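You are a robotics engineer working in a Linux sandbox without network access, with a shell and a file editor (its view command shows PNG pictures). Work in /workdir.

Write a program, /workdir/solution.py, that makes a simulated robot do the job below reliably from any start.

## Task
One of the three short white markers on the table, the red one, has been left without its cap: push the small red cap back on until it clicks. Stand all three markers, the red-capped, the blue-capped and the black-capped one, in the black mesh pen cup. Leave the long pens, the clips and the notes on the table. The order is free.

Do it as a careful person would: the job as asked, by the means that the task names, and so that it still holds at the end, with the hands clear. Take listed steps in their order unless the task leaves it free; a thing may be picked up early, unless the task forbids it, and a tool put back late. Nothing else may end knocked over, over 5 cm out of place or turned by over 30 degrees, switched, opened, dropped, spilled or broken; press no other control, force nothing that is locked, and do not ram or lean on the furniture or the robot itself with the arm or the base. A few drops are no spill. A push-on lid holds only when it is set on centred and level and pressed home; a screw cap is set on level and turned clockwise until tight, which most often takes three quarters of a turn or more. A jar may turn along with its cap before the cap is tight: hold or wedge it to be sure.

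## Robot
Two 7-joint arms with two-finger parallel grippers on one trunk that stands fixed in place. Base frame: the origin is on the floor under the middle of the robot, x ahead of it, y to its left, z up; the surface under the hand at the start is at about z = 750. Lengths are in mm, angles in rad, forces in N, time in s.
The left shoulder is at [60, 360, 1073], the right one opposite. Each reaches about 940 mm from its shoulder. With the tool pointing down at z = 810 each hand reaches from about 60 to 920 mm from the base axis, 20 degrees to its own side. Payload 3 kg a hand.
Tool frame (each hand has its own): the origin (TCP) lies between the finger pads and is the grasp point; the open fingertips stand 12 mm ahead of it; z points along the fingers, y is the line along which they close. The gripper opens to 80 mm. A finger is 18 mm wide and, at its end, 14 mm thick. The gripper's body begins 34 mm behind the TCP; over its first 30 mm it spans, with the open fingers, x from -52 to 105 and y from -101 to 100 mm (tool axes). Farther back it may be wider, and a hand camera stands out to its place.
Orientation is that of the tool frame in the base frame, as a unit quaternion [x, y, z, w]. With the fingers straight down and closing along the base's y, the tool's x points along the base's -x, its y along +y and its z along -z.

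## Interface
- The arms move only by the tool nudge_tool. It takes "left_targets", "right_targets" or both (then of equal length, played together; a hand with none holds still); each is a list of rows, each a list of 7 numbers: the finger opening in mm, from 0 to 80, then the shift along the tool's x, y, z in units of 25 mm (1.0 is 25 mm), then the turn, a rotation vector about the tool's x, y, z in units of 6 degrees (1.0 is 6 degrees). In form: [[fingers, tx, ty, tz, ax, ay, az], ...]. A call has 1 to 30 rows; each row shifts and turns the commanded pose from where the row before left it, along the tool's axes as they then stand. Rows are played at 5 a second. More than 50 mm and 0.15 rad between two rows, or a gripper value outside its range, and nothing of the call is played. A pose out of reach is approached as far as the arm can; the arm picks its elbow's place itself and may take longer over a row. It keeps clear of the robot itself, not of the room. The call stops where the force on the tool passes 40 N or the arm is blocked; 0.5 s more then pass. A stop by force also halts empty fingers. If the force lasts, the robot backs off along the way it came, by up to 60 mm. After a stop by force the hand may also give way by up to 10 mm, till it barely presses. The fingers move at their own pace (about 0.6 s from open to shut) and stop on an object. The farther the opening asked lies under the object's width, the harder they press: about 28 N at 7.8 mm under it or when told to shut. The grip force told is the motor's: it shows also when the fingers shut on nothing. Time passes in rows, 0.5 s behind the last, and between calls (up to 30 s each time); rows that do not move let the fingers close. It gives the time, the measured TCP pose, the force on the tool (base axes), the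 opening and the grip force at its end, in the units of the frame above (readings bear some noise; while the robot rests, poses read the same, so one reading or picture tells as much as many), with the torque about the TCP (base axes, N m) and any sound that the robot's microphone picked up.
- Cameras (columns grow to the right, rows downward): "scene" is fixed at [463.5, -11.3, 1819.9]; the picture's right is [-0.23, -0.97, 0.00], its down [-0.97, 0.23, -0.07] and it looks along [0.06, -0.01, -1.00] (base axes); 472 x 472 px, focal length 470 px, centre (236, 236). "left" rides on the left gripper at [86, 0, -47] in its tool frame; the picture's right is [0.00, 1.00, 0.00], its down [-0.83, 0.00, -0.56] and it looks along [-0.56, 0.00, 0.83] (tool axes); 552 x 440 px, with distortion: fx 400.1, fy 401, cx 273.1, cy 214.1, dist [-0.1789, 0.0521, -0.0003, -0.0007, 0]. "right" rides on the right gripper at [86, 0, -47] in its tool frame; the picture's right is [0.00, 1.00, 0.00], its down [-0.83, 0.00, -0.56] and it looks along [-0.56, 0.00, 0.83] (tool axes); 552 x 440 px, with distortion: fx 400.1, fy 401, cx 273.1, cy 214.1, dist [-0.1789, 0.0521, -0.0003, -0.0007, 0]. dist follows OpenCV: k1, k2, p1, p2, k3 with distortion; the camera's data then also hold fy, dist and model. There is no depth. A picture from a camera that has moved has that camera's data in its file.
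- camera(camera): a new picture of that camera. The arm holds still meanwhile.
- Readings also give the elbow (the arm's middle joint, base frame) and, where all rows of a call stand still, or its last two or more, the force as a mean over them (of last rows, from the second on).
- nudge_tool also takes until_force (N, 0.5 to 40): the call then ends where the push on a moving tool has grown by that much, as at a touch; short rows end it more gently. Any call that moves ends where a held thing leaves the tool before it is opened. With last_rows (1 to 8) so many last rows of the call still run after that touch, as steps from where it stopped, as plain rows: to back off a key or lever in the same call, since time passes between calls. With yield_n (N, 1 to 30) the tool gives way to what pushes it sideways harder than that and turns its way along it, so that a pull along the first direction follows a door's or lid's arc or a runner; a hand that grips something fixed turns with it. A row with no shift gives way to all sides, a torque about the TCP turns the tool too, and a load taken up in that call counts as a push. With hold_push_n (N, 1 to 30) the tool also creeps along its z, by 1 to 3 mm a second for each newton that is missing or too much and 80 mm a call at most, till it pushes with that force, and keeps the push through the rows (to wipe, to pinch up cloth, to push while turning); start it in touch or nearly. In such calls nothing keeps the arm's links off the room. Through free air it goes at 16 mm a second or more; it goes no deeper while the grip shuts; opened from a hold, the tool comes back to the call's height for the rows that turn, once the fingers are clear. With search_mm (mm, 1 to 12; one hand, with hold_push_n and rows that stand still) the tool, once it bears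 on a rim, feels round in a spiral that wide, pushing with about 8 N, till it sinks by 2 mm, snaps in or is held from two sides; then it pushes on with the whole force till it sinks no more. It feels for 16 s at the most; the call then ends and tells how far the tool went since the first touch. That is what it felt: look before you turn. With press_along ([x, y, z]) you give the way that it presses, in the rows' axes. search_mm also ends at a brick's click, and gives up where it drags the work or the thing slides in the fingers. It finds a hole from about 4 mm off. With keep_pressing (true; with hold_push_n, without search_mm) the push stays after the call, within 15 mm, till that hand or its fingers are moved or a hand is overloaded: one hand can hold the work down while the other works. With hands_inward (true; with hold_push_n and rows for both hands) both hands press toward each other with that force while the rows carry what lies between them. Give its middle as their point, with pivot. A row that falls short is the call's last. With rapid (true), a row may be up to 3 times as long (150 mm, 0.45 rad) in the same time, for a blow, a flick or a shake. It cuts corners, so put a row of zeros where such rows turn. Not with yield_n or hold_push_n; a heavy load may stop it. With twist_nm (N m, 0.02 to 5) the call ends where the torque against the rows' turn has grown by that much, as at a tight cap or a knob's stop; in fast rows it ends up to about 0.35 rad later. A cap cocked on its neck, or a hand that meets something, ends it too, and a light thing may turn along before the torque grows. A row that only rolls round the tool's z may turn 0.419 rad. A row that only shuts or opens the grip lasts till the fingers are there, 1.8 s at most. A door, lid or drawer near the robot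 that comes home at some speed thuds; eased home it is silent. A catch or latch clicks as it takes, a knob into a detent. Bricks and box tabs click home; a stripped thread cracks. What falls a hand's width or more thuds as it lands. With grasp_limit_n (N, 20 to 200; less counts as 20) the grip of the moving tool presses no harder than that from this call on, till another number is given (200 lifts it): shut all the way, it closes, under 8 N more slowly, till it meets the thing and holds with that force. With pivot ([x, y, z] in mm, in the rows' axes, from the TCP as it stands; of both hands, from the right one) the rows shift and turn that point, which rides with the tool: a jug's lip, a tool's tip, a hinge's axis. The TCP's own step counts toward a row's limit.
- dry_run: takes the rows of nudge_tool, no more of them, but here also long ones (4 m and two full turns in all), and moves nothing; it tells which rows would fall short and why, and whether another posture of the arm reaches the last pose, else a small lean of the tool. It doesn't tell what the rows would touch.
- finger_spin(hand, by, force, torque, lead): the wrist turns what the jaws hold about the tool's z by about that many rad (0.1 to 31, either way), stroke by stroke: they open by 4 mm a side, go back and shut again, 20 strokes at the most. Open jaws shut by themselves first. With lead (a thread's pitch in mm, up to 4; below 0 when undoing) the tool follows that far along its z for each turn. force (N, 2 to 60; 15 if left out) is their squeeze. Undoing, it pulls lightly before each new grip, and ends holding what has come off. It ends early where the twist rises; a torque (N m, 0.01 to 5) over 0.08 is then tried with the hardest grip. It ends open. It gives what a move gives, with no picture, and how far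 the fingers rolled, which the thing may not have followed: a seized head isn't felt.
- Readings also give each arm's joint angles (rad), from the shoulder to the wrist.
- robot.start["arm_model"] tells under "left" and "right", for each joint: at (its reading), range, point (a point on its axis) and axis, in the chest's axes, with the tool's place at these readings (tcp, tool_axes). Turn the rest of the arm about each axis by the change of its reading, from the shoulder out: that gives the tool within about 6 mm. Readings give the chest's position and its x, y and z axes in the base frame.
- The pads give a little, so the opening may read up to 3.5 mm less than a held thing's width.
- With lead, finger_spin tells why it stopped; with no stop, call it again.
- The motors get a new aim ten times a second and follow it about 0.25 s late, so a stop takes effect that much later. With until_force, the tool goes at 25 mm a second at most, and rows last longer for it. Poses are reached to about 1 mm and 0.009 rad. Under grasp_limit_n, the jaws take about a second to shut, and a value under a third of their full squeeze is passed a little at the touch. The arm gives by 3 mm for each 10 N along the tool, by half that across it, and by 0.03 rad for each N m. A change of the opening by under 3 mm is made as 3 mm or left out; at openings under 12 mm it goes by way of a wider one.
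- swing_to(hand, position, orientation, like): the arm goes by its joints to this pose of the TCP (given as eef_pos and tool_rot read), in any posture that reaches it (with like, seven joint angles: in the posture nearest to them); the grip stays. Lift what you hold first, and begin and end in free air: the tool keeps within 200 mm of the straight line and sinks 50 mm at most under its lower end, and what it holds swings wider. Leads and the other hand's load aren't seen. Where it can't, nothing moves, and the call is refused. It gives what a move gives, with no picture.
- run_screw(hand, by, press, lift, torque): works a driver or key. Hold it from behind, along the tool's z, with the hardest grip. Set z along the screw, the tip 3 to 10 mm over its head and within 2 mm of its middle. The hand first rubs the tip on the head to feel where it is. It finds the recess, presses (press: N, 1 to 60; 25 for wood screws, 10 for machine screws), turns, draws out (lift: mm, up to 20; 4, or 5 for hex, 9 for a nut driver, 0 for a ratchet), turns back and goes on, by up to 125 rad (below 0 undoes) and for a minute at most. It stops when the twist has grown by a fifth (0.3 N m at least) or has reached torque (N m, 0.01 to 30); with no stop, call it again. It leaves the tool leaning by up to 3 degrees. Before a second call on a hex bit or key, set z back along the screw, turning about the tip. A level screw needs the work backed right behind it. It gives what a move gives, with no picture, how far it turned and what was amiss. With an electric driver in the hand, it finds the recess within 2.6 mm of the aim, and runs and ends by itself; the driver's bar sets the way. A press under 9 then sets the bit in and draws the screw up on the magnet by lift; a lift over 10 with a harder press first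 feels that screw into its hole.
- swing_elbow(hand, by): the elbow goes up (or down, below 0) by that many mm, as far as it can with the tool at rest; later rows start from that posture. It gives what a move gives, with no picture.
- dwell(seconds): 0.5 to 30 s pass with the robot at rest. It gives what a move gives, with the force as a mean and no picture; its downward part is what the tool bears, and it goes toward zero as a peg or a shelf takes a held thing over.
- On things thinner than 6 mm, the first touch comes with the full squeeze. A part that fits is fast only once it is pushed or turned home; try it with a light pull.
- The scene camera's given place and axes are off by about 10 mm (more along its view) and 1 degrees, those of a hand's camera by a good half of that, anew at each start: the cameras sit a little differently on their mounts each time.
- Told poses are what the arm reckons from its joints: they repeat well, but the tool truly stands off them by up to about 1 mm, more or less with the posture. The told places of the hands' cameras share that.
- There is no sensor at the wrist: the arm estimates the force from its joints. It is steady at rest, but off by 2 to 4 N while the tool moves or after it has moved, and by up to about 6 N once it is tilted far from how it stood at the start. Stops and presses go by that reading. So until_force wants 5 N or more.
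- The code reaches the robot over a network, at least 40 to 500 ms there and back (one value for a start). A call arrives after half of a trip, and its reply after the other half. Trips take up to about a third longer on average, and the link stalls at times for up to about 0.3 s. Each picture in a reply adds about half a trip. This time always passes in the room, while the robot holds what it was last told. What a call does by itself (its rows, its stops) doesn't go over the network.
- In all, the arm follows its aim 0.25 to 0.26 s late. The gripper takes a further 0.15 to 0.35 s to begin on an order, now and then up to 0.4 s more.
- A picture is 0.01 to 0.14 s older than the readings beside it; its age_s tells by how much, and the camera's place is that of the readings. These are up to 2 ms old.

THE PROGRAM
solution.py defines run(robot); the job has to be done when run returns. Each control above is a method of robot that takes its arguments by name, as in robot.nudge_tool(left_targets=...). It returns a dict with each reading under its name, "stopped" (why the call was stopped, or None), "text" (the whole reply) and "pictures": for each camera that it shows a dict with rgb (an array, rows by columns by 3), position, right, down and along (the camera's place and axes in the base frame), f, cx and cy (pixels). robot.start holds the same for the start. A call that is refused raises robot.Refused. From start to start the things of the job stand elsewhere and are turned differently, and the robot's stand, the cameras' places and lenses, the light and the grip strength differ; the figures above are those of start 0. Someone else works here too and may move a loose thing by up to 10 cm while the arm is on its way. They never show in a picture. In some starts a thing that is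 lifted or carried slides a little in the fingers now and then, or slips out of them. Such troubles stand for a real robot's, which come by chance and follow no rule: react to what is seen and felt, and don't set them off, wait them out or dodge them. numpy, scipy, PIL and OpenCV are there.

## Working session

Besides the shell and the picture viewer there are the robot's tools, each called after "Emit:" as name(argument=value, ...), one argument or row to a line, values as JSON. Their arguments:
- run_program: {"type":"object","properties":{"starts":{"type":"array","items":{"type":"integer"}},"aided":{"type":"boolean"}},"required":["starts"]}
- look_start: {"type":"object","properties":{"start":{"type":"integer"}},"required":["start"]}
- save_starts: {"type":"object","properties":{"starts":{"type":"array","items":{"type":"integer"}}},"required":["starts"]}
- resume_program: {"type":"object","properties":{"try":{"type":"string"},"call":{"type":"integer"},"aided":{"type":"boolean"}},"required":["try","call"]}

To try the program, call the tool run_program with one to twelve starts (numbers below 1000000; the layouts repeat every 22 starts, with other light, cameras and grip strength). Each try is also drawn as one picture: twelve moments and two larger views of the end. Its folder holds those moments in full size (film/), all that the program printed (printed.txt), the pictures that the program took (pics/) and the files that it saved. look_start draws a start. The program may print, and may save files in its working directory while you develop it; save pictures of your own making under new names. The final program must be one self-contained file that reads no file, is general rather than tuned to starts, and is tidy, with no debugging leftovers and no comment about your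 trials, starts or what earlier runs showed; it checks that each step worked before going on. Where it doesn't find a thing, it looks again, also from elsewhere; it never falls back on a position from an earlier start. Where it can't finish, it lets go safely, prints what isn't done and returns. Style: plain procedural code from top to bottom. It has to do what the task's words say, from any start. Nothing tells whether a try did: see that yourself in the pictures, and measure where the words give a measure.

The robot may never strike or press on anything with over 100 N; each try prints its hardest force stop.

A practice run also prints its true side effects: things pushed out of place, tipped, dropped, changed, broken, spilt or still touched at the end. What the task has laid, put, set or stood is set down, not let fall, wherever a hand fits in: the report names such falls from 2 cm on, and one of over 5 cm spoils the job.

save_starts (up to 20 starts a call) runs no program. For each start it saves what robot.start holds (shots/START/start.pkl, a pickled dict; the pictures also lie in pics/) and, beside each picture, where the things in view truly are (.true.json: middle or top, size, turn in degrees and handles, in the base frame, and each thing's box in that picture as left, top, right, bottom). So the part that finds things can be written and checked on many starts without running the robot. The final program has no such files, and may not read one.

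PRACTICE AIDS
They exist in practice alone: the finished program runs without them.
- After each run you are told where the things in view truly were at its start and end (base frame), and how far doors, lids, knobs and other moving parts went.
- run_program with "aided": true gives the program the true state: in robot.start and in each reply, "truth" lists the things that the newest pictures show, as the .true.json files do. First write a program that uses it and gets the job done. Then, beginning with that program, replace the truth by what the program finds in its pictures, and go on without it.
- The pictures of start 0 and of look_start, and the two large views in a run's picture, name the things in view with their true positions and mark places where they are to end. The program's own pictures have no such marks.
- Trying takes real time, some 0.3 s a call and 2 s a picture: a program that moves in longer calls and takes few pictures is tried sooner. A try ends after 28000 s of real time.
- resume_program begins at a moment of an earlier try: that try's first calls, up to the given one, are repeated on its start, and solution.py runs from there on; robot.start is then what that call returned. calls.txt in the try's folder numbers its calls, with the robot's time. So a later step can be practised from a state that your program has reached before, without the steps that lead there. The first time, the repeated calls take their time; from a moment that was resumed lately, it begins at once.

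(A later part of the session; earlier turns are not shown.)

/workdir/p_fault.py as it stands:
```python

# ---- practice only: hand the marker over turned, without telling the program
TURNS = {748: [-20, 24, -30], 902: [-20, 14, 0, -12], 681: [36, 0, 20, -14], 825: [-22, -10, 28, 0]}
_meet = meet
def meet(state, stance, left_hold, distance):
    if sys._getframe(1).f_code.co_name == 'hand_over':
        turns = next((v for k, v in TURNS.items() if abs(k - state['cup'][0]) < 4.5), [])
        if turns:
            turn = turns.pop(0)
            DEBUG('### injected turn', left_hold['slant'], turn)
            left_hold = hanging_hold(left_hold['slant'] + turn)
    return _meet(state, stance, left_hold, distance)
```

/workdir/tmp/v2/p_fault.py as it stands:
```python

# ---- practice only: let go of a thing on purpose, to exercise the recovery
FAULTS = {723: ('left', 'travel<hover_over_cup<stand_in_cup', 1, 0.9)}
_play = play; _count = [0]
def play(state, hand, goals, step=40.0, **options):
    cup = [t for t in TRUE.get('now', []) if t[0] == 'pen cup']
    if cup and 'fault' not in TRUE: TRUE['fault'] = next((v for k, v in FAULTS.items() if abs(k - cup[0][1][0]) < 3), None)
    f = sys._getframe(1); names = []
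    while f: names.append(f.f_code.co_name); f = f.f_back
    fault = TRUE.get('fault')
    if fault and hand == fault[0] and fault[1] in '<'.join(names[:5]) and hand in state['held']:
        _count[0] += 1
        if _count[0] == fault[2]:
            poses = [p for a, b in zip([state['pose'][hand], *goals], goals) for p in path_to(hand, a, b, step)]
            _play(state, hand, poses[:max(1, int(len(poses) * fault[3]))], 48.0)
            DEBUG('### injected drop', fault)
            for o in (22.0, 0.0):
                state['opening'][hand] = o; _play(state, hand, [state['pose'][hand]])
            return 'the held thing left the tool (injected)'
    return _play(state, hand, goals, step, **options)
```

```bash
cd /workdir && sed -n 620,1165p solution.py
```

```text
    along, surface = np.arange(-25.0, 25.0, 0.25), expected + 5.0 * np.cross(across, way)
    white = np.log(sample(camera, grid(surface, way, along, across, np.arange(-2.0, 2.1)))[0].min(-1) + 10.0).mean(1)
    drop = white[:-16] - white[16:]
    edge = np.argmin(gaussian_filter1d(white, 4.0, order=1))
    return along[edge] if drop.max() > 0.5 else None


def hanging_slant(camera, place, axes):
    """The slant at which a marker hangs from the fingers, by its white barrel's ends, or None if they don't show."""
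    leans = np.array([(slant, tilt) for slant in np.arange(-45.0, 56.0) for tilt in np.arange(-4.0, 5.0)])
    frames = axes @ Rot.from_euler('yx', -leans, degrees=True).as_matrix()
    spines = place + 5.0 * frames[:, None, :, 0] + np.arange(112.0)[:, None] * frames[:, None, :, 2]
    white = np.min([sample(camera, spines + y * axes[:, 1])[0].min(-1) for y in (-3.0, 0.0, 3.0)], axis=0)
    spans = np.lib.stride_tricks.sliding_window_view(np.log(white + 10.0), int(BARREL_END), axis=1)
    contrast = np.max(spans[..., 4:-4].min(-1) - (spans[..., 0] + spans[..., -1]) / 2, axis=1)
    return leans[np.argmax(contrast), 0] if contrast.max() > 0.7 else None


# ---------------------------------------------------------------- searching

TABLE_MIDDLE = np.array([640.0, 0.0, TABLE])
LANES = [(-19.0, 0.0), (-11.0, 12.5), (-11.0, -12.5)]  # places for the fingers in the cup: outward, to the left
STANDING_LEAN, HOVER = 11.0, 130.0  # a marker is let go leaning enough to come to rest on the wall, out of the way
SEARCH_PLACES = [np.array([x, y, TABLE]) for y in (-300.0, -100.0, 100.0, 300.0) for x in (420.0, 560.0, 700.0, 840.0)]
# Where things are gripped: a marker's distances count from its rear end, the cap's from its mouth.
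BARREL_GRIP, HANGING_LENGTH, STANDING_CAP_GRIP, LYING_CAP_GRIP = 29.0, 95.0, 21.0, 15.0


def other(hand):
    return HANDS[1 - HANDS.index(hand)]


def view_place(state, first_hand, place, turn=0.0):
    """Aims a hand's camera at a place on the table. Gives the hand that did, or None if it is out of reach."""
    for hand in (first_hand, other(first_hand)):
        for pitch in (0.0, -15.0, -28.0):
            axes = downward(heading(place - shoulder(hand)) - turn * SIDE[hand], pitch)
            offset, sight = axes @ state['mount'][hand][0], axes @ state['mount'][hand][1][:, 2]
            tcp = place + sight * (TRAVEL_HEIGHT + offset[2] - place[2]) / sight[2] - offset
            if stretch(hand, tcp, axes) < ARM_REACH - 25.0:
                park(state, other(hand))
                travel(state, hand, (tcp, axes))
                return hand
    return None


def marker_near(camera, place, colour, half):
    """The marker of this colour around a place, with the point at which it is to be gripped."""
    markers = find_markers(camera, place, half, 1.0)
    markers = [marker for marker in markers if marker['colour'] == colour and marker['whole'] and marker['fit'] > 0.15]
    if not markers:
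        return None
    marker = max(markers, key=lambda marker: marker['fit'])
    length = CAPPED_LENGTH if marker['capped'] else BARE_LENGTH
    return dict(marker, grip=marker['rear'] + BARREL_GRIP * marker['direction'], ahead=length - BARREL_GRIP)


def search_marker(state, colour):
    """Looks closely at the likely places in the scene picture, then all over the table. Gives None if in vain."""
    seen = find_markers(state['scene'], TABLE_MIDDLE, 400.0, 2.0)
    seen = sorted((marker for marker in seen if marker['fit'] > 0.0),
                  key=lambda marker: (marker['colour'] != colour, -marker['fit']))
    for place in [marker['rear'] + 48.0 * marker['direction'] for marker in seen[:5]] + SEARCH_PLACES:
        hand = view_place(state, 'right', place)
        marker = hand and marker_near(look(state, hand), place, colour, 170.0)
        if marker:
            return marker
    return None


def outline_near(camera, place, half):
    outlines = [cap_outline(camera, spot) for spot in red_spots(camera, place, half, 1.0)]
    return next((outline for outline in outlines if outline), None)


def cap_from(outlines, mouths):
    """The cap that has these outlines, with the point at which it is to be gripped."""
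    cap = fit_cap(outlines, mouths) if all(outlines) else None
    if cap is None or cap['error'] > 1.2:
        return None
    direction, ahead = (-UP, STANDING_CAP_GRIP) if cap['mouth'][2] else (cap['mouth'], LYING_CAP_GRIP)
    return dict(cap, direction=direction, grip=cap['middle'] + (CAP_LENGTH / 2 - ahead) * direction, ahead=ahead)


def search_cap(state):
    """Finds the cap and, from two sides, whether it stands or lies and which way its mouth opens."""
    for place in red_spots(state['scene'], TABLE_MIDDLE, 400.0, 2.0) + SEARCH_PLACES:
        hand = view_place(state, 'left', place)
        first = hand and outline_near(look(state, hand), place, 170.0)
        rough = first and cap_from([first], [-UP, UP, *COMPASS[::6]])
        hand = rough and view_place(state, 'left', rough['middle'], turn=70.0)
        second = hand and outline_near(look(state, hand), rough['middle'], 40.0)
        cap = cap_from([first, second], [-UP, UP, *COMPASS[::4]])
        if cap:
            return cap
    raise RuntimeError('the red cap is nowhere to be seen')


def pose_in_cup(cup, lane, slant):
    """The left hand's pose when the marker that hangs in it at this slant stands in the cup, leaning to the robot."""
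    outward = level(heading(cup - shoulder('left')))
    for lean in np.arange(STANDING_LEAN, 34.0, 2.0):
        height = CUP_FLOOR + HANGING_LENGTH * np.cos(np.radians(lean))
        place = cup + np.c_[outward, np.cross(UP, outward), UP] @ [*lane, height]
        axes = downward(heading(-outward), slant + lean)
        if max(stretch('left', place + rise * UP, axes) for rise in (0.0, HOVER)) < ARM_REACH - 5.0:
            break
    return place, axes


def hover_over_cup(state, cup, lane=LANES[0], slant=0.0):
    """Centres the left hand over the cup near the given place. Gives its picture of it, or None if there is no cup."""
    for _ in range(4):
        place, axes = pose_in_cup(cup, lane, slant)
        if stretch('left', place, axes) > ARM_REACH:
            return None
        travel(state, 'left', (place + HOVER * UP, axes), TRAVEL_HEIGHT + 80.0)
        camera = look(state, 'left')
        found, contrast = find_cup(camera, cup, 130.0)
        if contrast < 0.12:
            return None
        if contrast > 0.3 and np.linalg.norm(found - cup) < 35.0:
            state['cup'] = centre_cup(camera, found)
            return camera
        cup = found
    return None


def search_cup(state):
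    """Finds the cup and gives the colours that show in it."""
    for place in [find_cup(state['scene'], TABLE_MIDDLE, 400.0)[0]] + SEARCH_PLACES[:3:-1]:
        camera = hover_over_cup(state, place)
        if camera:
            return colours_in_cup(camera, state['cup'])
    raise RuntimeError('the cup is nowhere to be seen')


def survey(state):
    """Takes a new look at the table and into the cup. Gives the markers that show in the cup."""
    for hand in HANDS:
        if hand not in state['mount']:
            calibrate(state, hand)
        park(state, hand)
    picture = take_picture(state, 'scene')
    state['scene'] = camera_from(picture, *told_camera(picture))
    colours = search_cup(state)
    # A black cap doesn't show against the cup: it is known by a white barrel with no other colour.
    return {'black'} if colours == {'white'} else colours - {'white'}


# ---------------------------------------------------------------- picking up and putting down

HAND_BOXES = (((-52, 35), (-101, 101), (-64, -34)), ((-65, 35), (-101, 101), (-100, -64)),  # body
              ((35, 105), (-35, 35), (-70, -34)),  # camera
              ((-9, 9), (-35, 35), (-34, 12)),  # fingers
              ((-50, 50), (-50, 50), (-260, -100)))  # wrist
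HAND_POINTS = np.vstack([np.stack(np.meshgrid(*(np.linspace(*span, 12) for span in box)), -1).reshape(-1, 3)
                         for box in HAND_BOXES])
WORKING_PITCH = 18.0


def cup_clearance(cup, place, axes):
    points = place + HAND_POINTS @ axes.T
    low = points[points[:, 2] < TABLE + CUP_HEIGHT + 20.0]
    return np.linalg.norm((low - cup)[:, :2], axis=1).min(initial=np.inf) - CUP_RADIUS


def carry(state, hand, goal):
    """Takes the held thing to the goal. The cap, which bounces far, goes slowly and low if the cup allows it."""
    start, hold = state['pose'][hand], state['held'][hand]
    beneath = (np.r_[goal[0][:2], start[0][2]], downward(lean_and_yaw(hand, *goal)[1]))
    clearance = min(cup_clearance(state['cup'], *pose) for pose in path_to(hand, start, beneath, 20.0))
    if hold['ahead'] < CAP_LENGTH and clearance > 8.0:
        move(state, hand, beneath, goal, step=20.0)
    else:
        travel(state, hand, goal, TRAVEL_HEIGHT + max(0.0, hold['ahead'] - 15.0) * hold['direction'][2] ** 4)
    check_holds(state)


def plan_grasp(state, thing, hands, pitches=(WORKING_PITCH,), ends=(180.0,)):
    """The best grasp that is within reach and clear of the cup. By default the thing points to the camera's side."""
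    standing, grasps = bool(thing['direction'][2]), []
    for hand in hands:
        easy = easy_yaw(hand, thing['grip'])
        if standing:
            choices = [(easy + turn, 0.0, 0.0) for turn in range(-150, 151, 15)]
        else:
            choices = [(heading(thing['direction']) + end + skew, pitch, abs(skew))
                       for end in ends for pitch in pitches for skew in range(-60, 61, 5)]
        for yaw, pitch, skew in choices:
            axes, twist = downward(yaw, pitch), abs(wrapped(yaw - easy))
            place = thing['grip'] - (0.0 if standing else 9.0) * axes[:, 2]
            reach, clearance = stretch(hand, place, axes), cup_clearance(state['cup'], place, axes)
            blocked = any(np.linalg.norm(place - old['place']) < 25.0 and np.trace(axes.T @ old['axes']) > 2.85
                          for old in state['blocked'])
            if twist < WRIST_RANGE and reach < ARM_REACH and clearance > 8.0 and not blocked:
                cost = (skew + 0.3 * abs(pitch) + 0.02 * twist
                        + 0.5 * max(0.0, reach - ARM_REACH + 25.0) + 2.0 * max(0.0, 25.0 - clearance))
                opening = 16.0 + (10.0 + 18.0 * np.sin(np.radians(skew))) / np.cos(np.radians(skew))
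                grasps.append({'cost': cost, 'hand': hand, 'place': place, 'axes': axes, 'pitch': pitch,
                               'opening': opening})
    return min(grasps, key=lambda grasp: grasp['cost'], default=None)


def approach(state, grasp, height=TRAVEL_HEIGHT):
    """Brings the hand over a grasp. If it doesn't get there, that grasp is not tried again."""
    try:
        travel(state, grasp['hand'], (np.r_[grasp['place'][:2], height], grasp['axes']))
    except RuntimeError:
        state['blocked'].append(grasp)
        raise


def close_on(state, thing, grasp):
    """Comes down on a thing, grips it, notes how it lies in the hand and lifts it."""
    hand, standing = grasp['hand'], bool(thing['direction'][2])
    state['opening'][hand] = grasp['opening']
    move(state, hand, (np.r_[grasp['place'][:2], state['pose'][hand][0][2]], grasp['axes']))
    touched = feel(state, hand, grasp['place'] + (0.0 if standing else 5.0) * UP - state['pose'][hand][0])
    if not (standing or touched):
        touched = touch_down(state, hand, 14.0)
    if state['pose'][hand][0][2] > grasp['place'][2] + 5.0:
        state['blocked'].append(grasp)
        raise RuntimeError('the hand did not get all the way down')
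    require(standing or touched, 'the fingers found no table')
    set_fingers(state, hand, 0.0)
    require(grips(state, hand), 'the grasp missed')
    place, axes = state['pose'][hand]
    across = axes[:, 1]
    direction = unit(thing['direction'] - (thing['direction'] @ across) * across)
    grip = (axes.T @ (thing['grip'] - place)) * [1.0, 0.0, 1.0]
    # The pitch is that for setting the thing down again; a standing cap then comes to lie.
    state['held'][hand] = {'grip': grip, 'direction': axes.T @ direction, 'ahead': thing['ahead'],
                           'pitch': 35.0 if standing else grasp['pitch']}
    shift(state, hand, 32.0 * UP, step=10.0)
    check_holds(state)


def pick_up_marker(state, marker):
    grasp = plan_grasp(state, marker, ['right'])
    park(state, 'left')
    approach(state, grasp)
    marker = marker_near(look(state, 'right'), marker['grip'] + 20.0 * marker['direction'], marker['colour'], 120.0)
    grasp = marker and plan_grasp(state, marker, ['right'])
    require(grasp, 'the marker is no longer where it was')
    close_on(state, marker, grasp)


def pick_up_cap(state, cap):
    state['opening']['left'] = 34.0
    grasp = plan_grasp(state, cap, ['left'])
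    for height, tolerance in ((TRAVEL_HEIGHT, 15.0), (TABLE + 60.0, 6.0)):
        approach(state, grasp, height)
        camera = look(state, 'left', beyond_fingers=False)
        seen = cap_from([outline_near(camera, cap['middle'], 40.0)], [cap['mouth']])
        require(seen and np.linalg.norm(seen['middle'] - cap['middle']) < tolerance,
                'the cap is no longer where it was')
        cap, grasp = seen, plan_grasp(state, seen, ['left'])
        require(grasp, 'the cap is out of reach')
    close_on(state, cap, grasp)


def clear_spot(state, hand):
    """A bare patch of the table on this hand's side."""
    wanted = np.array([490.0, 160.0 * SIDE[hand], TABLE])
    colours, _, points = top_view(state['scene'], wanted, 240.0, 4.0)
    shade = cv2.GaussianBlur(np.log(colours + 10.0), (0, 0), 1.0)
    edges = cv2.morphologyEx(shade, cv2.MORPH_GRADIENT, np.ones((5, 5), np.uint8)).max(-1)
    clutter = cv2.blur(np.maximum(edges - 0.25, 0.0), (41, 41))
    near_cup = np.maximum(210.0 - np.linalg.norm(points - state['cup'], axis=-1), 0.0)
    cost = 3000.0 * clutter + 10.0 * near_cup + np.linalg.norm(points - wanted, axis=-1)
    cost[(np.abs(points - wanted) > 120.0).any(-1)] = np.inf
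    return points[np.unravel_index(np.argmin(cost), cost.shape)]


def put_down(state, hand):
    """Sets what the hand holds down on a bare patch of the table."""
    hold, spot = state['held'][hand], clear_spot(state, hand)
    axes = downward(heading(spot - shoulder(hand)) + 110.0 * SIDE[hand] * (hold['pitch'] > 45.0), hold['pitch'])
    end = axes @ (hold['grip'] + hold['ahead'] * hold['direction'])
    place = spot - np.r_[end[:2] / 3.0, 0.0] + (max(FINGERTIP, -end[2]) + 16.0) * UP
    carry(state, hand, (place, axes))
    touch_down(state, hand, 26.0)
    del state['held'][hand]
    set_fingers(state, hand, 26.0)
    park(state, hand)


def relocate(state, thing):
    """Takes a thing that lies awkwardly in any way that works, and lays it on a bare patch."""
    for along in (0.0, 20.0, -17.0, 42.0, 56.0) if thing['ahead'] > CAP_LENGTH else (0.0,):
        part = dict(thing, grip=thing['grip'] + along * thing['direction'], ahead=thing['ahead'] - along)
        grasp = plan_grasp(state, part, HANDS, pitches=(-20.0, 0.0, 15.0, 30.0), ends=(0.0, 180.0))
        if grasp:
            break
    require(grasp, 'no hand can get at it')
    park(state, other(grasp['hand']))
    approach(state, grasp)
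    close_on(state, part, grasp)
    put_down(state, grasp['hand'])


# ---------------------------------------------------------------- work between the two hands

MEETING_PLACE, CLOSEST_GRIPS = np.array([470.0, 70.0, 0.0]), 60.0
# How the marker points (heading, rise), how the right hand is rolled about it and the left one against the right.
END_ON = {'heading': 105.0, 'rise': 35.0, 'roll': 0.0, 'twist': 90.0}
CROSSWISE = {'heading': -25.0, 'rise': 33.0, 'roll': 24.0, 'twist': 70.0}
ASIDE = np.array([0.0, 1.0, 0.0])


def carrying(hold, point, way, across):
    """The pose that has the held thing's grip at a point and its end pointing this way, the fingers closing across."""
    fingers = np.array([0.0, 1.0, 0.0])
    axes = (np.c_[way, across, np.cross(way, across)]
            @ np.c_[hold['direction'], fingers, np.cross(hold['direction'], fingers)].T)
    return point - axes @ hold['grip'], axes


def held_end(state, hand):
    """Where the held thing's end should be, and the way it points."""
    (place, axes), hold = state['pose'][hand], state['held'][hand]
    return place + axes @ (hold['grip'] + hold['ahead'] * hold['direction']), axes @ hold['direction']


def meeting_poses(state, stance, left_hold):
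    """The marker's direction and both hands' poses at their closest: as low as the table allows, clear of the cup."""
    side = level(stance['heading'] - 90.0)
    way = turned(side, stance['rise']) @ level(stance['heading'])
    across = turned(way, stance['roll']) @ side
    poses = [carrying(left_hold, np.zeros(3), -way, turned(way, stance['twist']) @ across),
             carrying(state['held']['right'], -CLOSEST_GRIPS * way, way, across)]
    lowest = min((place + HAND_POINTS @ axes.T)[:, 2].min() for place, axes in poses)
    from_cup = level(heading(MEETING_PLACE - state['cup']))
    for away in np.arange(0.0, 130.0, 10.0):
        point = MEETING_PLACE + away * from_cup + (TABLE + 15.0 - lowest) * UP
        if min(cup_clearance(state['cup'], point + place + back * way, axes)
               for (place, axes), back in zip(poses, (45.0, 0.0))) > 25.0:
            break
    return way, *((point + place, axes) for place, axes in poses)


def wait_aside(state, stance, y):
    carry(state, 'right', (np.array([470.0, y, TRAVEL_HEIGHT]), downward(stance['heading'] + 180.0, WORKING_PITCH)))


def meet(state, stance, left_hold, distance):
    """Holds the marker out and brings the left hand in line with it, its grip this far from the marker's end."""
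    way, left, right = meeting_poses(state, stance, left_hold)
    ready = (left[0] + (state['held']['right']['ahead'] + distance - CLOSEST_GRIPS + 15.0) * way, left[1])
    if 'left' in state['held']:
        carry(state, 'left', ready)
    else:
        park(state, 'left')
    if not is_at(state, 'right', right):
        wait_aside(state, stance, -200.0)
        place, axes = right
        move(state, 'right', (state['pose']['right'][0], axes), (place - 110.0 * ASIDE + 35.0 * UP, axes), right)
    travel(state, 'left', ready)
    require(not feel(state, 'left', -15.0 * way), 'the hands touched too early')


def line_up_cap(state, gap):
    """Brings the cap's mouth right before the tip. Each camera tells the offset along its own fingers' line."""
    for _ in range(6):
        camera = look(state, 'right', beyond_fingers=False)
        (tip, way), across = held_end(state, 'right'), state['pose']['right'][1][:, 1]
        seen_tip, mouth = tip_and_mouth(camera, tip, way, across)
        require(seen_tip is not None, 'the tip is not in sight')
        if mouth is None:
            feel(state, 'left', -4.0 * way, 2.0)
            continue
        errors = np.r_[seen_tip - mouth + [gap, 0.0], 0.0]
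        camera = look(state, 'left', beyond_fingers=False)
        place, fingers = state['pose']['left'][0], state['pose']['left'][1][:, 1]
        seen_tip = tip_and_mouth(camera, tip, way, fingers)[0]
        if seen_tip is not None:
            require(abs(seen_tip[1]) < 7.0, 'the marker has turned in the fingers')
            errors[2] = (tip + seen_tip[0] * way - place) @ fingers + seen_tip[1]
        if seen_tip is not None and np.abs(errors[1:]).max() < 0.8:
            return gap - errors[0]
        shift(state, 'left', np.linalg.solve([way, across, fingers], errors), step=3.0)
        check_holds(state)
    raise RuntimeError('the cap could not be lined up')


def push_cap_on(state, stance):
    """Slips the cap over the tip and, if it went on freely, presses it home until the click is heard."""
    meet(state, stance, state['held']['left'], state['held']['left']['ahead'] + 10.0)
    for _ in range(3):
        gap = line_up_cap(state, 9.0)
        start, way = state['pose']['left'], held_end(state, 'right')[1]
        state['heard'] = ''
        feel(state, 'left', -(gap + 13.0) * way, 2.0)
        entered = (start[0] - state['pose']['left'][0]) @ way > gap + 9.0
        for _ in range(12 * entered):
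            if 'snap' in state['heard'] or state['reading']['left_contact_force'] @ way > HARDEST_PUSH:
                break
            shift(state, 'left', -2.0 * way, step=1.0)
            check_holds(state)
        if 'snap' in state['heard']:
            del state['held']['left']
            state['held']['right']['ahead'] += CAPPED_LENGTH - BARE_LENGTH
            set_fingers(state, 'left', 44.0)
            shift(state, 'left', -55.0 * state['pose']['left'][1][:, 2], step=15.0)
            return
        move(state, 'left', start, step=5.0)
    raise RuntimeError('the cap did not click')


def hanging_hold(slant):
    return {'grip': np.zeros(3), 'direction': turned([0, 1, 0], -slant)[:, 2], 'ahead': HANGING_LENGTH,
            'pitch': 60.0 + min(slant, 0.0), 'slant': slant}


def hand_over(state):
    """Passes the capped marker to the left hand, which takes it by the cap from above."""
    lean = off_plumb(pose_in_cup(state['cup'], LANES[1], 0.0)[1][:, 2])
    hold = hanging_hold(min(lean - STANDING_LEAN, 16.0))
    state['opening']['left'] = 44.0
    meet(state, END_ON, hold, 24.0)
    camera = look(state, 'right')
    (top, way), across = held_end(state, 'right'), state['pose']['right'][1][:, 1]
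    slide = barrel_end(camera, top - CAP_LENGTH * way, way, across)
    require(slide is not None and -7.0 < slide < 10.0, 'the marker has slid in the fingers')
    place = top + (slide - CAPPED_LENGTH + HANGING_LENGTH) * way
    require(not feel(state, 'left', place - state['pose']['left'][0]), 'the hands touched too early')
    require(np.linalg.norm(place - state['pose']['left'][0]) < 4.0, 'the left arm fell short')
    set_fingers(state, 'left', 0.0)
    cap_width, barrel_width = (state['reading'][hand + '_grip_width'] for hand in HANDS)
    require(grips(state, 'left') and cap_width > barrel_width - 1.0, 'the left hand has no full hold on the cap')
    state['held'] = {'left': hold}
    set_fingers(state, 'right', 30.0)
    place, axes = state['pose']['right']
    move(state, 'right', (place - 50.0 * axes[:, 2], axes), (place - 170.0 * ASIDE + 80.0 * UP, axes), step=25.0)
    park(state, 'right')
    check_holds(state)


def stand_in_cup(state):
    """Lowers the marker into the cup beside those already there, until it stands on the bottom, and lets go."""
    planned = state['held']['left']['slant']
    for attempt, tolerance in enumerate((7.0, 7.0, 7.0, 18.0, 18.0, 18.0)):
        lane = LANES[(len(state['done']) + attempt) % len(LANES)]
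        camera = hover_over_cup(state, state['cup'], lane, planned)
        require(camera, 'the cup is no longer where it was')
        check_holds(state)
        seen = hanging_slant(camera, *state['pose']['left'])
        if seen is not None and abs(seen - state['held']['left']['slant']) > 4.0:
            state['held']['left'] = hanging_hold(seen)
        hold = state['held']['left']
        place, axes = pose_in_cup(state['cup'], lane, hold['slant'])
        upright = off_plumb(axes @ hold['direction']) < STANDING_LEAN + 5.0
        require(hold['slant'] == planned or (upright and abs(hold['slant']) < 33.0),
                'the marker has turned too far in the fingers')
        move(state, 'left', (place + (HOVER - 10.0) * UP, axes))
        touched = feel(state, 'left', place + 9.0 * UP - state['pose']['left'][0]) or touch_down(state, 'left', 21.0)
        inside = cup_is_at(look(state, 'left'), state['cup'])
        if touched and inside and state['pose']['left'][0][2] - place[2] < tolerance:
            del state['held']['left']
            set_fingers(state, 'left', 14.5)
            shift(state, 'left', 45.0 * UP, step=10.0)
            return
        move(state, 'left', (place + HOVER * UP, axes), step=15.0)
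    raise RuntimeError('the marker did not reach the bottom of the cup')


# ---------------------------------------------------------------- the job

def bring_to_cup(state, colour):
    """One attempt at a marker. If it or its cap can't be taken as it lies, the attempt only lays that aside."""
    marker = search_marker(state, colour)
    if not marker:
        # One that was stood in the cup and is not on the table is hidden among the others.
        require(colour in state['stood'], f'the {colour} marker is nowhere to be seen')
        state['done'].add(colour)
        return
    if not plan_grasp(state, marker, ['right']):
        relocate(state, marker)
        return
    cap = None if marker['capped'] else search_cap(state)
    if cap and (cap['mouth'][2] > 0.0 or not plan_grasp(state, cap, ['left'])):
        relocate(state, cap)
        return
    pick_up_marker(state, marker)
    if cap:
        stance = END_ON if cap['mouth'][2] else CROSSWISE
        wait_aside(state, stance, min(-330.0, cap['middle'][1] - 280.0))
        pick_up_cap(state, cap)
        push_cap_on(state, stance)
    hand_over(state)
    stand_in_cup(state)
    state['stood'].add(colour)


def clear_hands(state):
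    """Draws the hands apart, sets down whatever they still hold and parks them."""
    for hand in HANDS:
        set_fingers(state, hand, state['opening'][hand])
        if not (hand in state['held'] and grips(state, hand)):
            state['held'].pop(hand, None)
            set_fingers(state, hand, max(state['opening'][hand], 26.0))
    apart = state['pose']['left'][0] - state['pose']['right'][0]
    if np.linalg.norm(apart) < 260.0:
        shift(state, 'left', 50.0 * unit(apart) + 10.0 * UP, step=20.0)
        shift(state, 'right', 80.0 * UP - 220.0 * ASIDE, step=20.0)
    for hand in sorted(HANDS, key=lambda hand: hand in state['held']):
        if hand in state['held']:
            put_down(state, hand)
        park(state, hand)


def recover(state):
    for _ in range(4):
        try:
            clear_hands(state)
            return
        except Exception as problem:
            print('While clearing the hands:', problem)


def run(robot):
    start = robot.start
    state = {'robot': robot, 'reading': start, 'heard': '', 'mount': {}, 'posture': {},
             'held': {}, 'blocked': [], 'stood': set(), 'done': set(),
             'pose': {hand: told_pose(start, hand) for hand in HANDS},
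             'opening': {hand: 80.0 for hand in HANDS},
             'told mount': {hand: told_mount(start, hand) for hand in HANDS}}
    attempts = {'black': 0, 'blue': 0, 'red': 0}
    for _ in range(3 * ATTEMPTS + 1):
        try:
            state['done'] |= {colour for colour in survey(state) if attempts[colour]}
            waiting = [colour for colour in attempts if colour not in state['done'] and attempts[colour] < ATTEMPTS]
            if not waiting:
                break
            attempts[waiting[0]] += 1
            bring_to_cup(state, waiting[0])
        except Exception as problem:
            print('Starting over:', problem)
            recover(state)
    recover(state)
    missing = [colour for colour in attempts if colour not in state['done']]
    if missing:
        print('Not done: these markers are not capped and in the cup:', ', '.join(missing))
    else:
        print('The red marker is capped, and all three markers stand in the cup.')
```

View /workdir/runs/029_start132007/film.png

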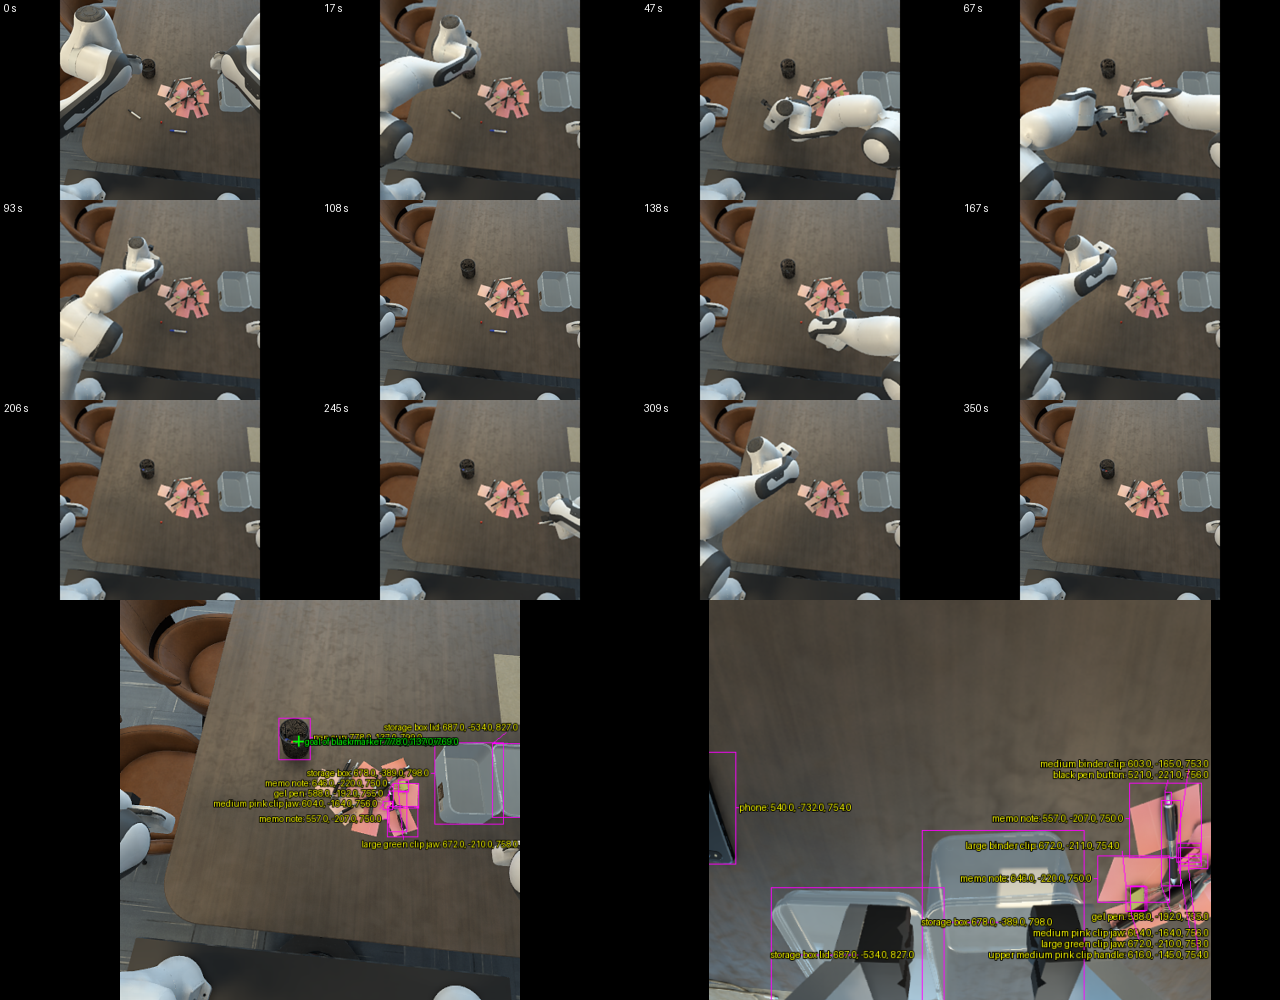

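```bash
cd /workdir && cat runs/029_start110019/calls.txt | awk '{printf "%s:%s:%s  ", $1,$2,substr($4,1,3)} NR%12==0{print ""}'; echo; ls runs/029_start110019/pics | grep png | tr '\n' ' '; echo; ls runs/029_start132007/pics | grep png | tr '\n' ' '; echo; ls . tmp | head -120; cat build.sh; cat tmp/ends.py
```

```text
1:2.5:nud  2:3.4:nud  3:3.7:cam  4:7.9:nud  5:8.9:nud  6:9.2:cam  7:11.3:cam  8:17.9:nud  9:19.1:nud  10:19.3:cam  11:26.3:nud  12:27.2:nud  
13:30.9:nud  14:31.1:cam  15:37.7:nud  16:38.7:nud  17:38.9:cam  18:40.2:nud  19:45.7:nud  20:48.5:nud  21:49.8:nud  22:51.4:nud  23:57.5:nud  24:62.3:nud  
25:65.2:nud  26:68.3:nud  27:69.8:nud  28:70.0:cam  29:72.2:nud  30:73.8:nud  31:74.9:nud  32:77.3:nud  33:81.7:nud  34:83.3:swi  35:89.4:nud  36:92.7:nud  
37:93.0:cam  38:94.1:nud  39:99.4:nud  40:103.4:nud  41:103.7:cam  42:105.2:nud  43:106.9:nud  44:113.0:nud  45:114.0:nud  46:115.7:swi  47:115.9:cam  48:122.4:nud  
49:123.4:nud  50:123.7:cam  51:130.7:nud  52:131.6:nud  53:134.2:nud  54:134.4:cam  55:139.0:nud  56:139.3:cam  57:141.1:nud  58:146.6:nud  59:149.5:nud  60:150.9:nud  
61:152.4:nud  62:154.2:nud  63:157.1:nud  64:160.1:nud  65:161.6:nud  66:161.9:cam  67:164.1:nud  68:166.0:nud  69:167.3:nud  70:169.9:nud  71:174.2:nud  72:180.4:nud  
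73:183.5:nud  74:183.8:cam  75:184.9:nud  76:190.3:nud  77:194.5:nud  78:194.7:cam  79:196.4:nud  80:198.2:nud  81:204.4:nud  82:205.3:nud  83:207.0:swi  84:207.3:cam  
85:213.9:nud  86:214.8:nud  87:215.1:cam  88:222.0:nud  89:222.9:nud  90:226.3:nud  91:226.5:cam  92:230.2:nud  93:234.1:nud  94:234.3:cam  95:237.1:nud  96:237.3:cam  
97:241.3:nud  98:243.4:swi  99:247.5:nud  100:247.7:cam  101:250.2:nud  102:255.7:nud  103:258.5:nud  104:259.9:nud  105:261.4:nud  106:264.9:nud  107:269.1:nud  108:269.3:cam  
109:271.6:nud  110:271.9:cam  111:273.5:nud  112:275.8:nud  113:277.2:nud  114:278.7:nud  115:280.3:nud  116:281.3:nud  117:282.6:nud  118:283.6:nud  119:288.0:nud  120:292.8:nud  
121:296.9:nud  122:298.2:nud  123:301.2:nud  124:301.5:cam  125:308.8:nud  126:309.8:nud  127:310.1:cam  128:317.0:nud  129:318.1:nud  130:320.4:nud  131:320.7:cam  132:323.4:nud  
133:327.3:nud  134:327.5:cam  135:331.1:nud  136:331.3:cam  137:335.3:nud  138:338.4:nud  139:338.6:cam  140:340.6:nud  141:346.2:nud  142:348.8:nud  143:350.2:nud  144:351.8:nud  
145:357.3:nud  146:363.5:nud  147:365.8:nud  148:366.1:cam  149:367.7:nud  150:367.9:cam  151:369.0:nud  152:371.5:nud  153:374.6:nud  154:375.9:nud  155:377.4:nud  156:383.6:nud  
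157:386.3:nud  158:387.8:nud  159:391.5:nud  160:393.1:nud  161:393.3:cam  162:393.7:cam  163:395.0:nud  164:395.2:cam  165:395.6:cam  166:398.8:nud  167:399.9:nud  168:401.1:nud  
169:402.2:nud  170:403.4:nud  171:404.5:nud  172:405.7:nud  173:407.0:nud  174:408.6:nud  175:413.3:nud  176:419.8:nud  177:423.5:nud  178:427.2:nud  179:430.2:nud  180:431.8:nud  
181:432.0:cam  182:434.2:nud  183:436.1:nud  184:438.2:nud  185:440.8:nud  186:445.1:nud  187:451.6:swi  188:457.8:nud  189:461.0:nud  190:461.2:cam  191:462.4:nud  192:467.8:nud  
193:471.6:nud  194:471.8:cam  195:473.3:nud  196:475.1:nud  197:481.3:nud  198:482.4:nud  199:483.9:swi  200:484.1:cam  201:490.6:nud  202:491.6:nud  203:491.9:cam  204:493.2:nud  
205:494.6:nud  206:495.6:nud  207:496.6:nud  208:502.7:nud  209:503.9:nud  
000_left.png 000_right.png 000_scene.png 003_left.png 007_right.png 008_scene.png 012_left.png 017_right.png 021_right.png 036_right.png 049_left.png 054_left.png 062_scene.png 066_left.png 071_right.png 074_right.png 086_right.png 096_left.png 101_left.png 108_scene.png 111_left.png 116_right.png 120_left.png 122_left.png 127_right.png 136_left.png 138_left.png 154_scene.png 157_left.png 162_right.png 165_left.png 167_left.png 171_right.png 181_left.png 183_left.png 195_right.png 196_left.png 198_right.png 199_left.png 217_right.png 227_left.png 231_left.png 238_scene.png 241_left.png 
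000_left.png 000_right.png 000_scene.png 003_left.png 007_right.png 008_scene.png 011_left.png 015_right.png 018_right.png 033_right.png 046_left.png 051_left.png 058_scene.png 061_left.png 065_right.png 068_right.png 080_right.png 090_left.png 095_left.png 102_scene.png 104_left.png 108_right.png 111_left.png 114_left.png 118_right.png 128_left.png 130_left.png 140_right.png 141_left.png 159_right.png 168_left.png 172_left.png 178_scene.png 180_left.png 
.:
__pycache__
aided1.py
build.sh
dev.py
explore1.py
explore2.py
explore3.py
explore4.py
kin.py
lg.sh
lib_motion.py
mont.py
p_camera.py
p_cap.py
p_debug.py
p_fault.py
p_flow.py
p_marker.py
p_motion.py
pics
runs
shots
sm.sh
solution.py
start0
tmp

tmp:
a.png
b.png
cal.py
common.py
drops.py
ends.png
ends.py
final_v3.py
final_v4.py
hang.pkl
hang_data.py
hang_fn.py
hang_test.py
log.txt
m.png
m0.png
m1.png
m1.py
m12.png
m18.png
m2.py
m3.py
m6.png
ma.png
margins.py
mont.py
noise.py
old_sol.py
p_fault_drop.py
p_fault_stale.py
p_flow_v1.py
p_marker_old.py
pc.py
srch.py
sub.py
t_cal.py
t_cal2.py
t_cap.py
t_cup.py
t_cup2.py
t_cup3.py
t_fit.py
t_fit2.py
t_fit3.py
t_fit4.py
t_hand.py
t_ik.py
t_ik2.py
t_ik3.py
t_ik4.py
t_ik5.py
t_ik6.py
t_in.py
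t_marker.py
t_marker2.py
t_meet.py
t_meet2.py
t_moved.py
t_prof.py
t_red.py
t_scene.py
t_strip.py
t_strip2.py
t_up.py
t_white.py
top.py
v2
v3
x.txt
#!/bin/bash
# build.sh dev | fault | final
cd /workdir
P="p_motion.py p_camera.py p_marker.py p_cap.py p_flow.py"
if [ "$1" = final ]; then cat $P | grep -v DEBUG > solution.py
elif [ "$1" = fault ]; then cat $P p_debug.py p_fault.py > solution.py
else cat $P p_debug.py > solution.py; fi
python3 -m py_compile solution.py && wc -l solution.py
import sys,glob,os
from PIL import Image,ImageDraw
runs=sorted(sum((glob.glob(f'runs/{p}_start*') for p in sys.argv[1:]),[]))
cols=min(len(runs),4); rows=(len(runs)+cols-1)//cols
W,H=400,400
out=Image.new('RGB',(cols*W,rows*H))
for i,r in enumerate(runs):
    f=sorted(glob.glob(r+'/pics/*_left.png'),key=lambda s:int(os.path.basename(s).split('_')[0]))[-1]
    im=Image.open(f).convert('RGB').crop((136,60,416,340)).resize((W,H),Image.LANCZOS)
    im=im.point(lambda v:int(255*(v/255)**0.7))
    ImageDraw.Draw(im).text((4,4),r[5:],fill=(255,255,0))
    out.paste(im,(i%cols*W,i//cols*H))
out.save('tmp/ends.png')
```

```bash
cd /workdir && cat > solution.py <<'EOF'
def run(robot):
    s = robot.start
    for k in ('time', 'stopped', 'heard', 'left_eef_pos', 'left_contact_force', 'left_grip_width',
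              'right_eef_pos', 'right_contact_force', 'right_grip_width'):
        print(k, s.get(k))
EOF
python3 - <<'EOF'
from PIL import Image, ImageDraw
names=['127_right','136_left','138_left','154_scene','165_left','167_left']
out=Image.new('RGB',(552*3,472*2))
for i,n in enumerate(names):
    im=Image.open(f'/workdir/runs/029_start110019/pics/{n}.png').convert('RGB')
    ImageDraw.Draw(im).text((4,4),n,fill=(255,255,0))
    out.paste(im,(i%3*552,i//3*472))
out.save('/workdir/tmp/a.png')
EOF
```

```text
(no output)
```

Emit:
resume_program(
  try="029_start132007",
  call=96,
)

```text
start 132007: the program ran to its end; ended at 240 s after 0 calls; force stops 0; side effects: red marker is still touched; picture: runs/030_start132007/film.png
truly, at the start (base frame, mm): red marker middle [759.0, -106.0, 755.0], turned 15.0 degrees; pen cup middle [781.0, 132.0, 799.0], turned 31.0 degrees; blue marker middle [419.0, -85.0, 755.0], turned 0.0 degrees; black marker middle [493.0, 179.0, 755.0], turned -30.0 degrees; storage box middle [678.0, -389.0, 798.0], turned -87.0 degrees; gel pen middle [588.0, -192.0, 755.0], turned 113.0 degrees; large green clip jaw middle [672.0, -210.0, 758.0], turned to -0.0 degrees (shut 0.0, open 36.0); memo note middle [646.0, -220.0, 750.0], its own corners [[685.0, -184.0, 750.0], [609.0, -181.0, 750.0], [607.0, -257.0, 750.0], [683.0, -260.0, 750.0]], 100% lying open; black pen button middle [636.0, -133.0, 767.0], slid to -0.0 (shut 0.0, open 7.0); large binder clip middle [672.0, -211.0, 754.0], turned 110.0 degrees; medium pink clip jaw middle [604.0, -164.0, 756.0], turned to -0.0 degrees (shut 0.0, open 36.0); upper large green clip handle middle [662.0, -183.0, 754.0], turned to -0.0 degrees (shut 0.0,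 open 162.0); memo note middle [557.0, -207.0, 750.0], its own corners [[538.0, -257.0, 750.0], [607.0, -226.0, 750.0], [577.0, -157.0, 750.0], [507.0, -187.0, 750.0]], 100% lying open; black pen refill middle [650.0, -168.0, 756.0], slid to -0.0 (shut 0.0, open 7.0); medium binder clip middle [603.0, -165.0, 753.0], turned 58.0 degrees; lower large green clip handle middle [662.0, -183.0, 752.0], turned to -0.0 degrees (shut 0.0, open 162.0)
truly, at the end (base frame, mm): red marker middle [759.0, -106.0, 755.0], turned 15.0 degrees; pen cup middle [778.0, 137.0, 799.0], turned 28.0 degrees; black marker middle [761.0, 142.0, 798.0], turned 172.0 degrees; clear pen button middle [732.0, -66.0, 756.0], slid to -0.0 (shut 0.0, open 7.0); upper medium pink clip handle middle [702.0, -149.0, 754.0], turned to -0.0 degrees (shut 0.0, open 163.0); lower medium pink clip handle middle [702.0, -149.0, 752.0], turned to -0.0 degrees (shut 0.0, open 163.0); medium pink clip jaw middle [709.0, -171.0, 756.0], turned to -0.0 degrees (shut 0.0, open 36.0); memo note middle [696.0, -98.0, 750.0], its own corners [[685.0, -45.0, 750.0], [643.0, -109.0, 750.0], [707.0, -150.0, 751.0], [749.0, -87.0, 750.0]], 100% lying open; medium binder clip middle [709.0, -172.0, 753.0], turned 106.0 degrees; memo note middle [719.0, -193.0, 751.0], its own corners [[668.0, -176.0, 750.0], [702.0, -244.0, 750.0], [768.0, -210.0, 759.0], [736.0, -142.0, 750.0]], 100% lying open; black pen button middle [741.0, -41.0, 756.0], slid to -0.0 (shut 0.0, open 7.0); gel pen middle [685.0, -175.0, 756.0], turned 47.0 degrees; capped pen middle [636.0, -123.0, 755.0], turned 83.0 degrees; upper large green clip handle middle [662.0, -183.0, 754.0], turned to -0.0 degrees (shut 0.0, open 162.0); upper medium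 green clip handle middle [651.0, -74.0, 754.0], turned to -0.0 degrees (shut 0.0, open 163.0); lower medium green clip handle middle [651.0, -74.0, 752.0], turned to -0.0 degrees (shut 0.0, open 163.0)
truly, parts that move: large green clip jaw turns from 0 (shut) to 36 (open) degrees: -0 at the start, -0 to -0 on the way, -0 at the end; black pen button slides from 0 (shut) to 7 (open) mm: -0 at the start, -0 to -0 on the way, -0 at the end; medium pink clip jaw turns from 0 (shut) to 36 (open) degrees: -0 at the start, -0 to -0 on the way, -0 at the end; upper large green clip handle turns from 0 (shut) to 162 (open) degrees: -0 at the start, -0 to -0 on the way, -0 at the end; black pen refill slides from 0 (shut) to 7 (open) mm: -0 at the start, -0 to -0 on the way, -0 at the end; lower large green clip handle turns from 0 (shut) to 162 (open) degrees: -0 at the start, -0 to -0 on the way, -0 at the end; storage box lid turns from 0 (shut) to 182 (open) degrees: 182.3 at the start, 182.3 to 182.3 on the way, 182.3 at the end; upper medium pink clip handle turns from 0 (shut) to 163 (open) degrees: -0 at the start, -0 to -0 on the way, -0 at the end
time 240.3
stopped None
heard None
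left_eef_pos [399.9, 429.9, 999.9]
left_contact_force [-0.8, 0.8, 1.2]
left_grip_width 14.5
right_eef_pos [763.4, -123.6, 763.9]
right_contact_force [-1.4, -0.7, 1.0]
right_grip_width 9.2
```

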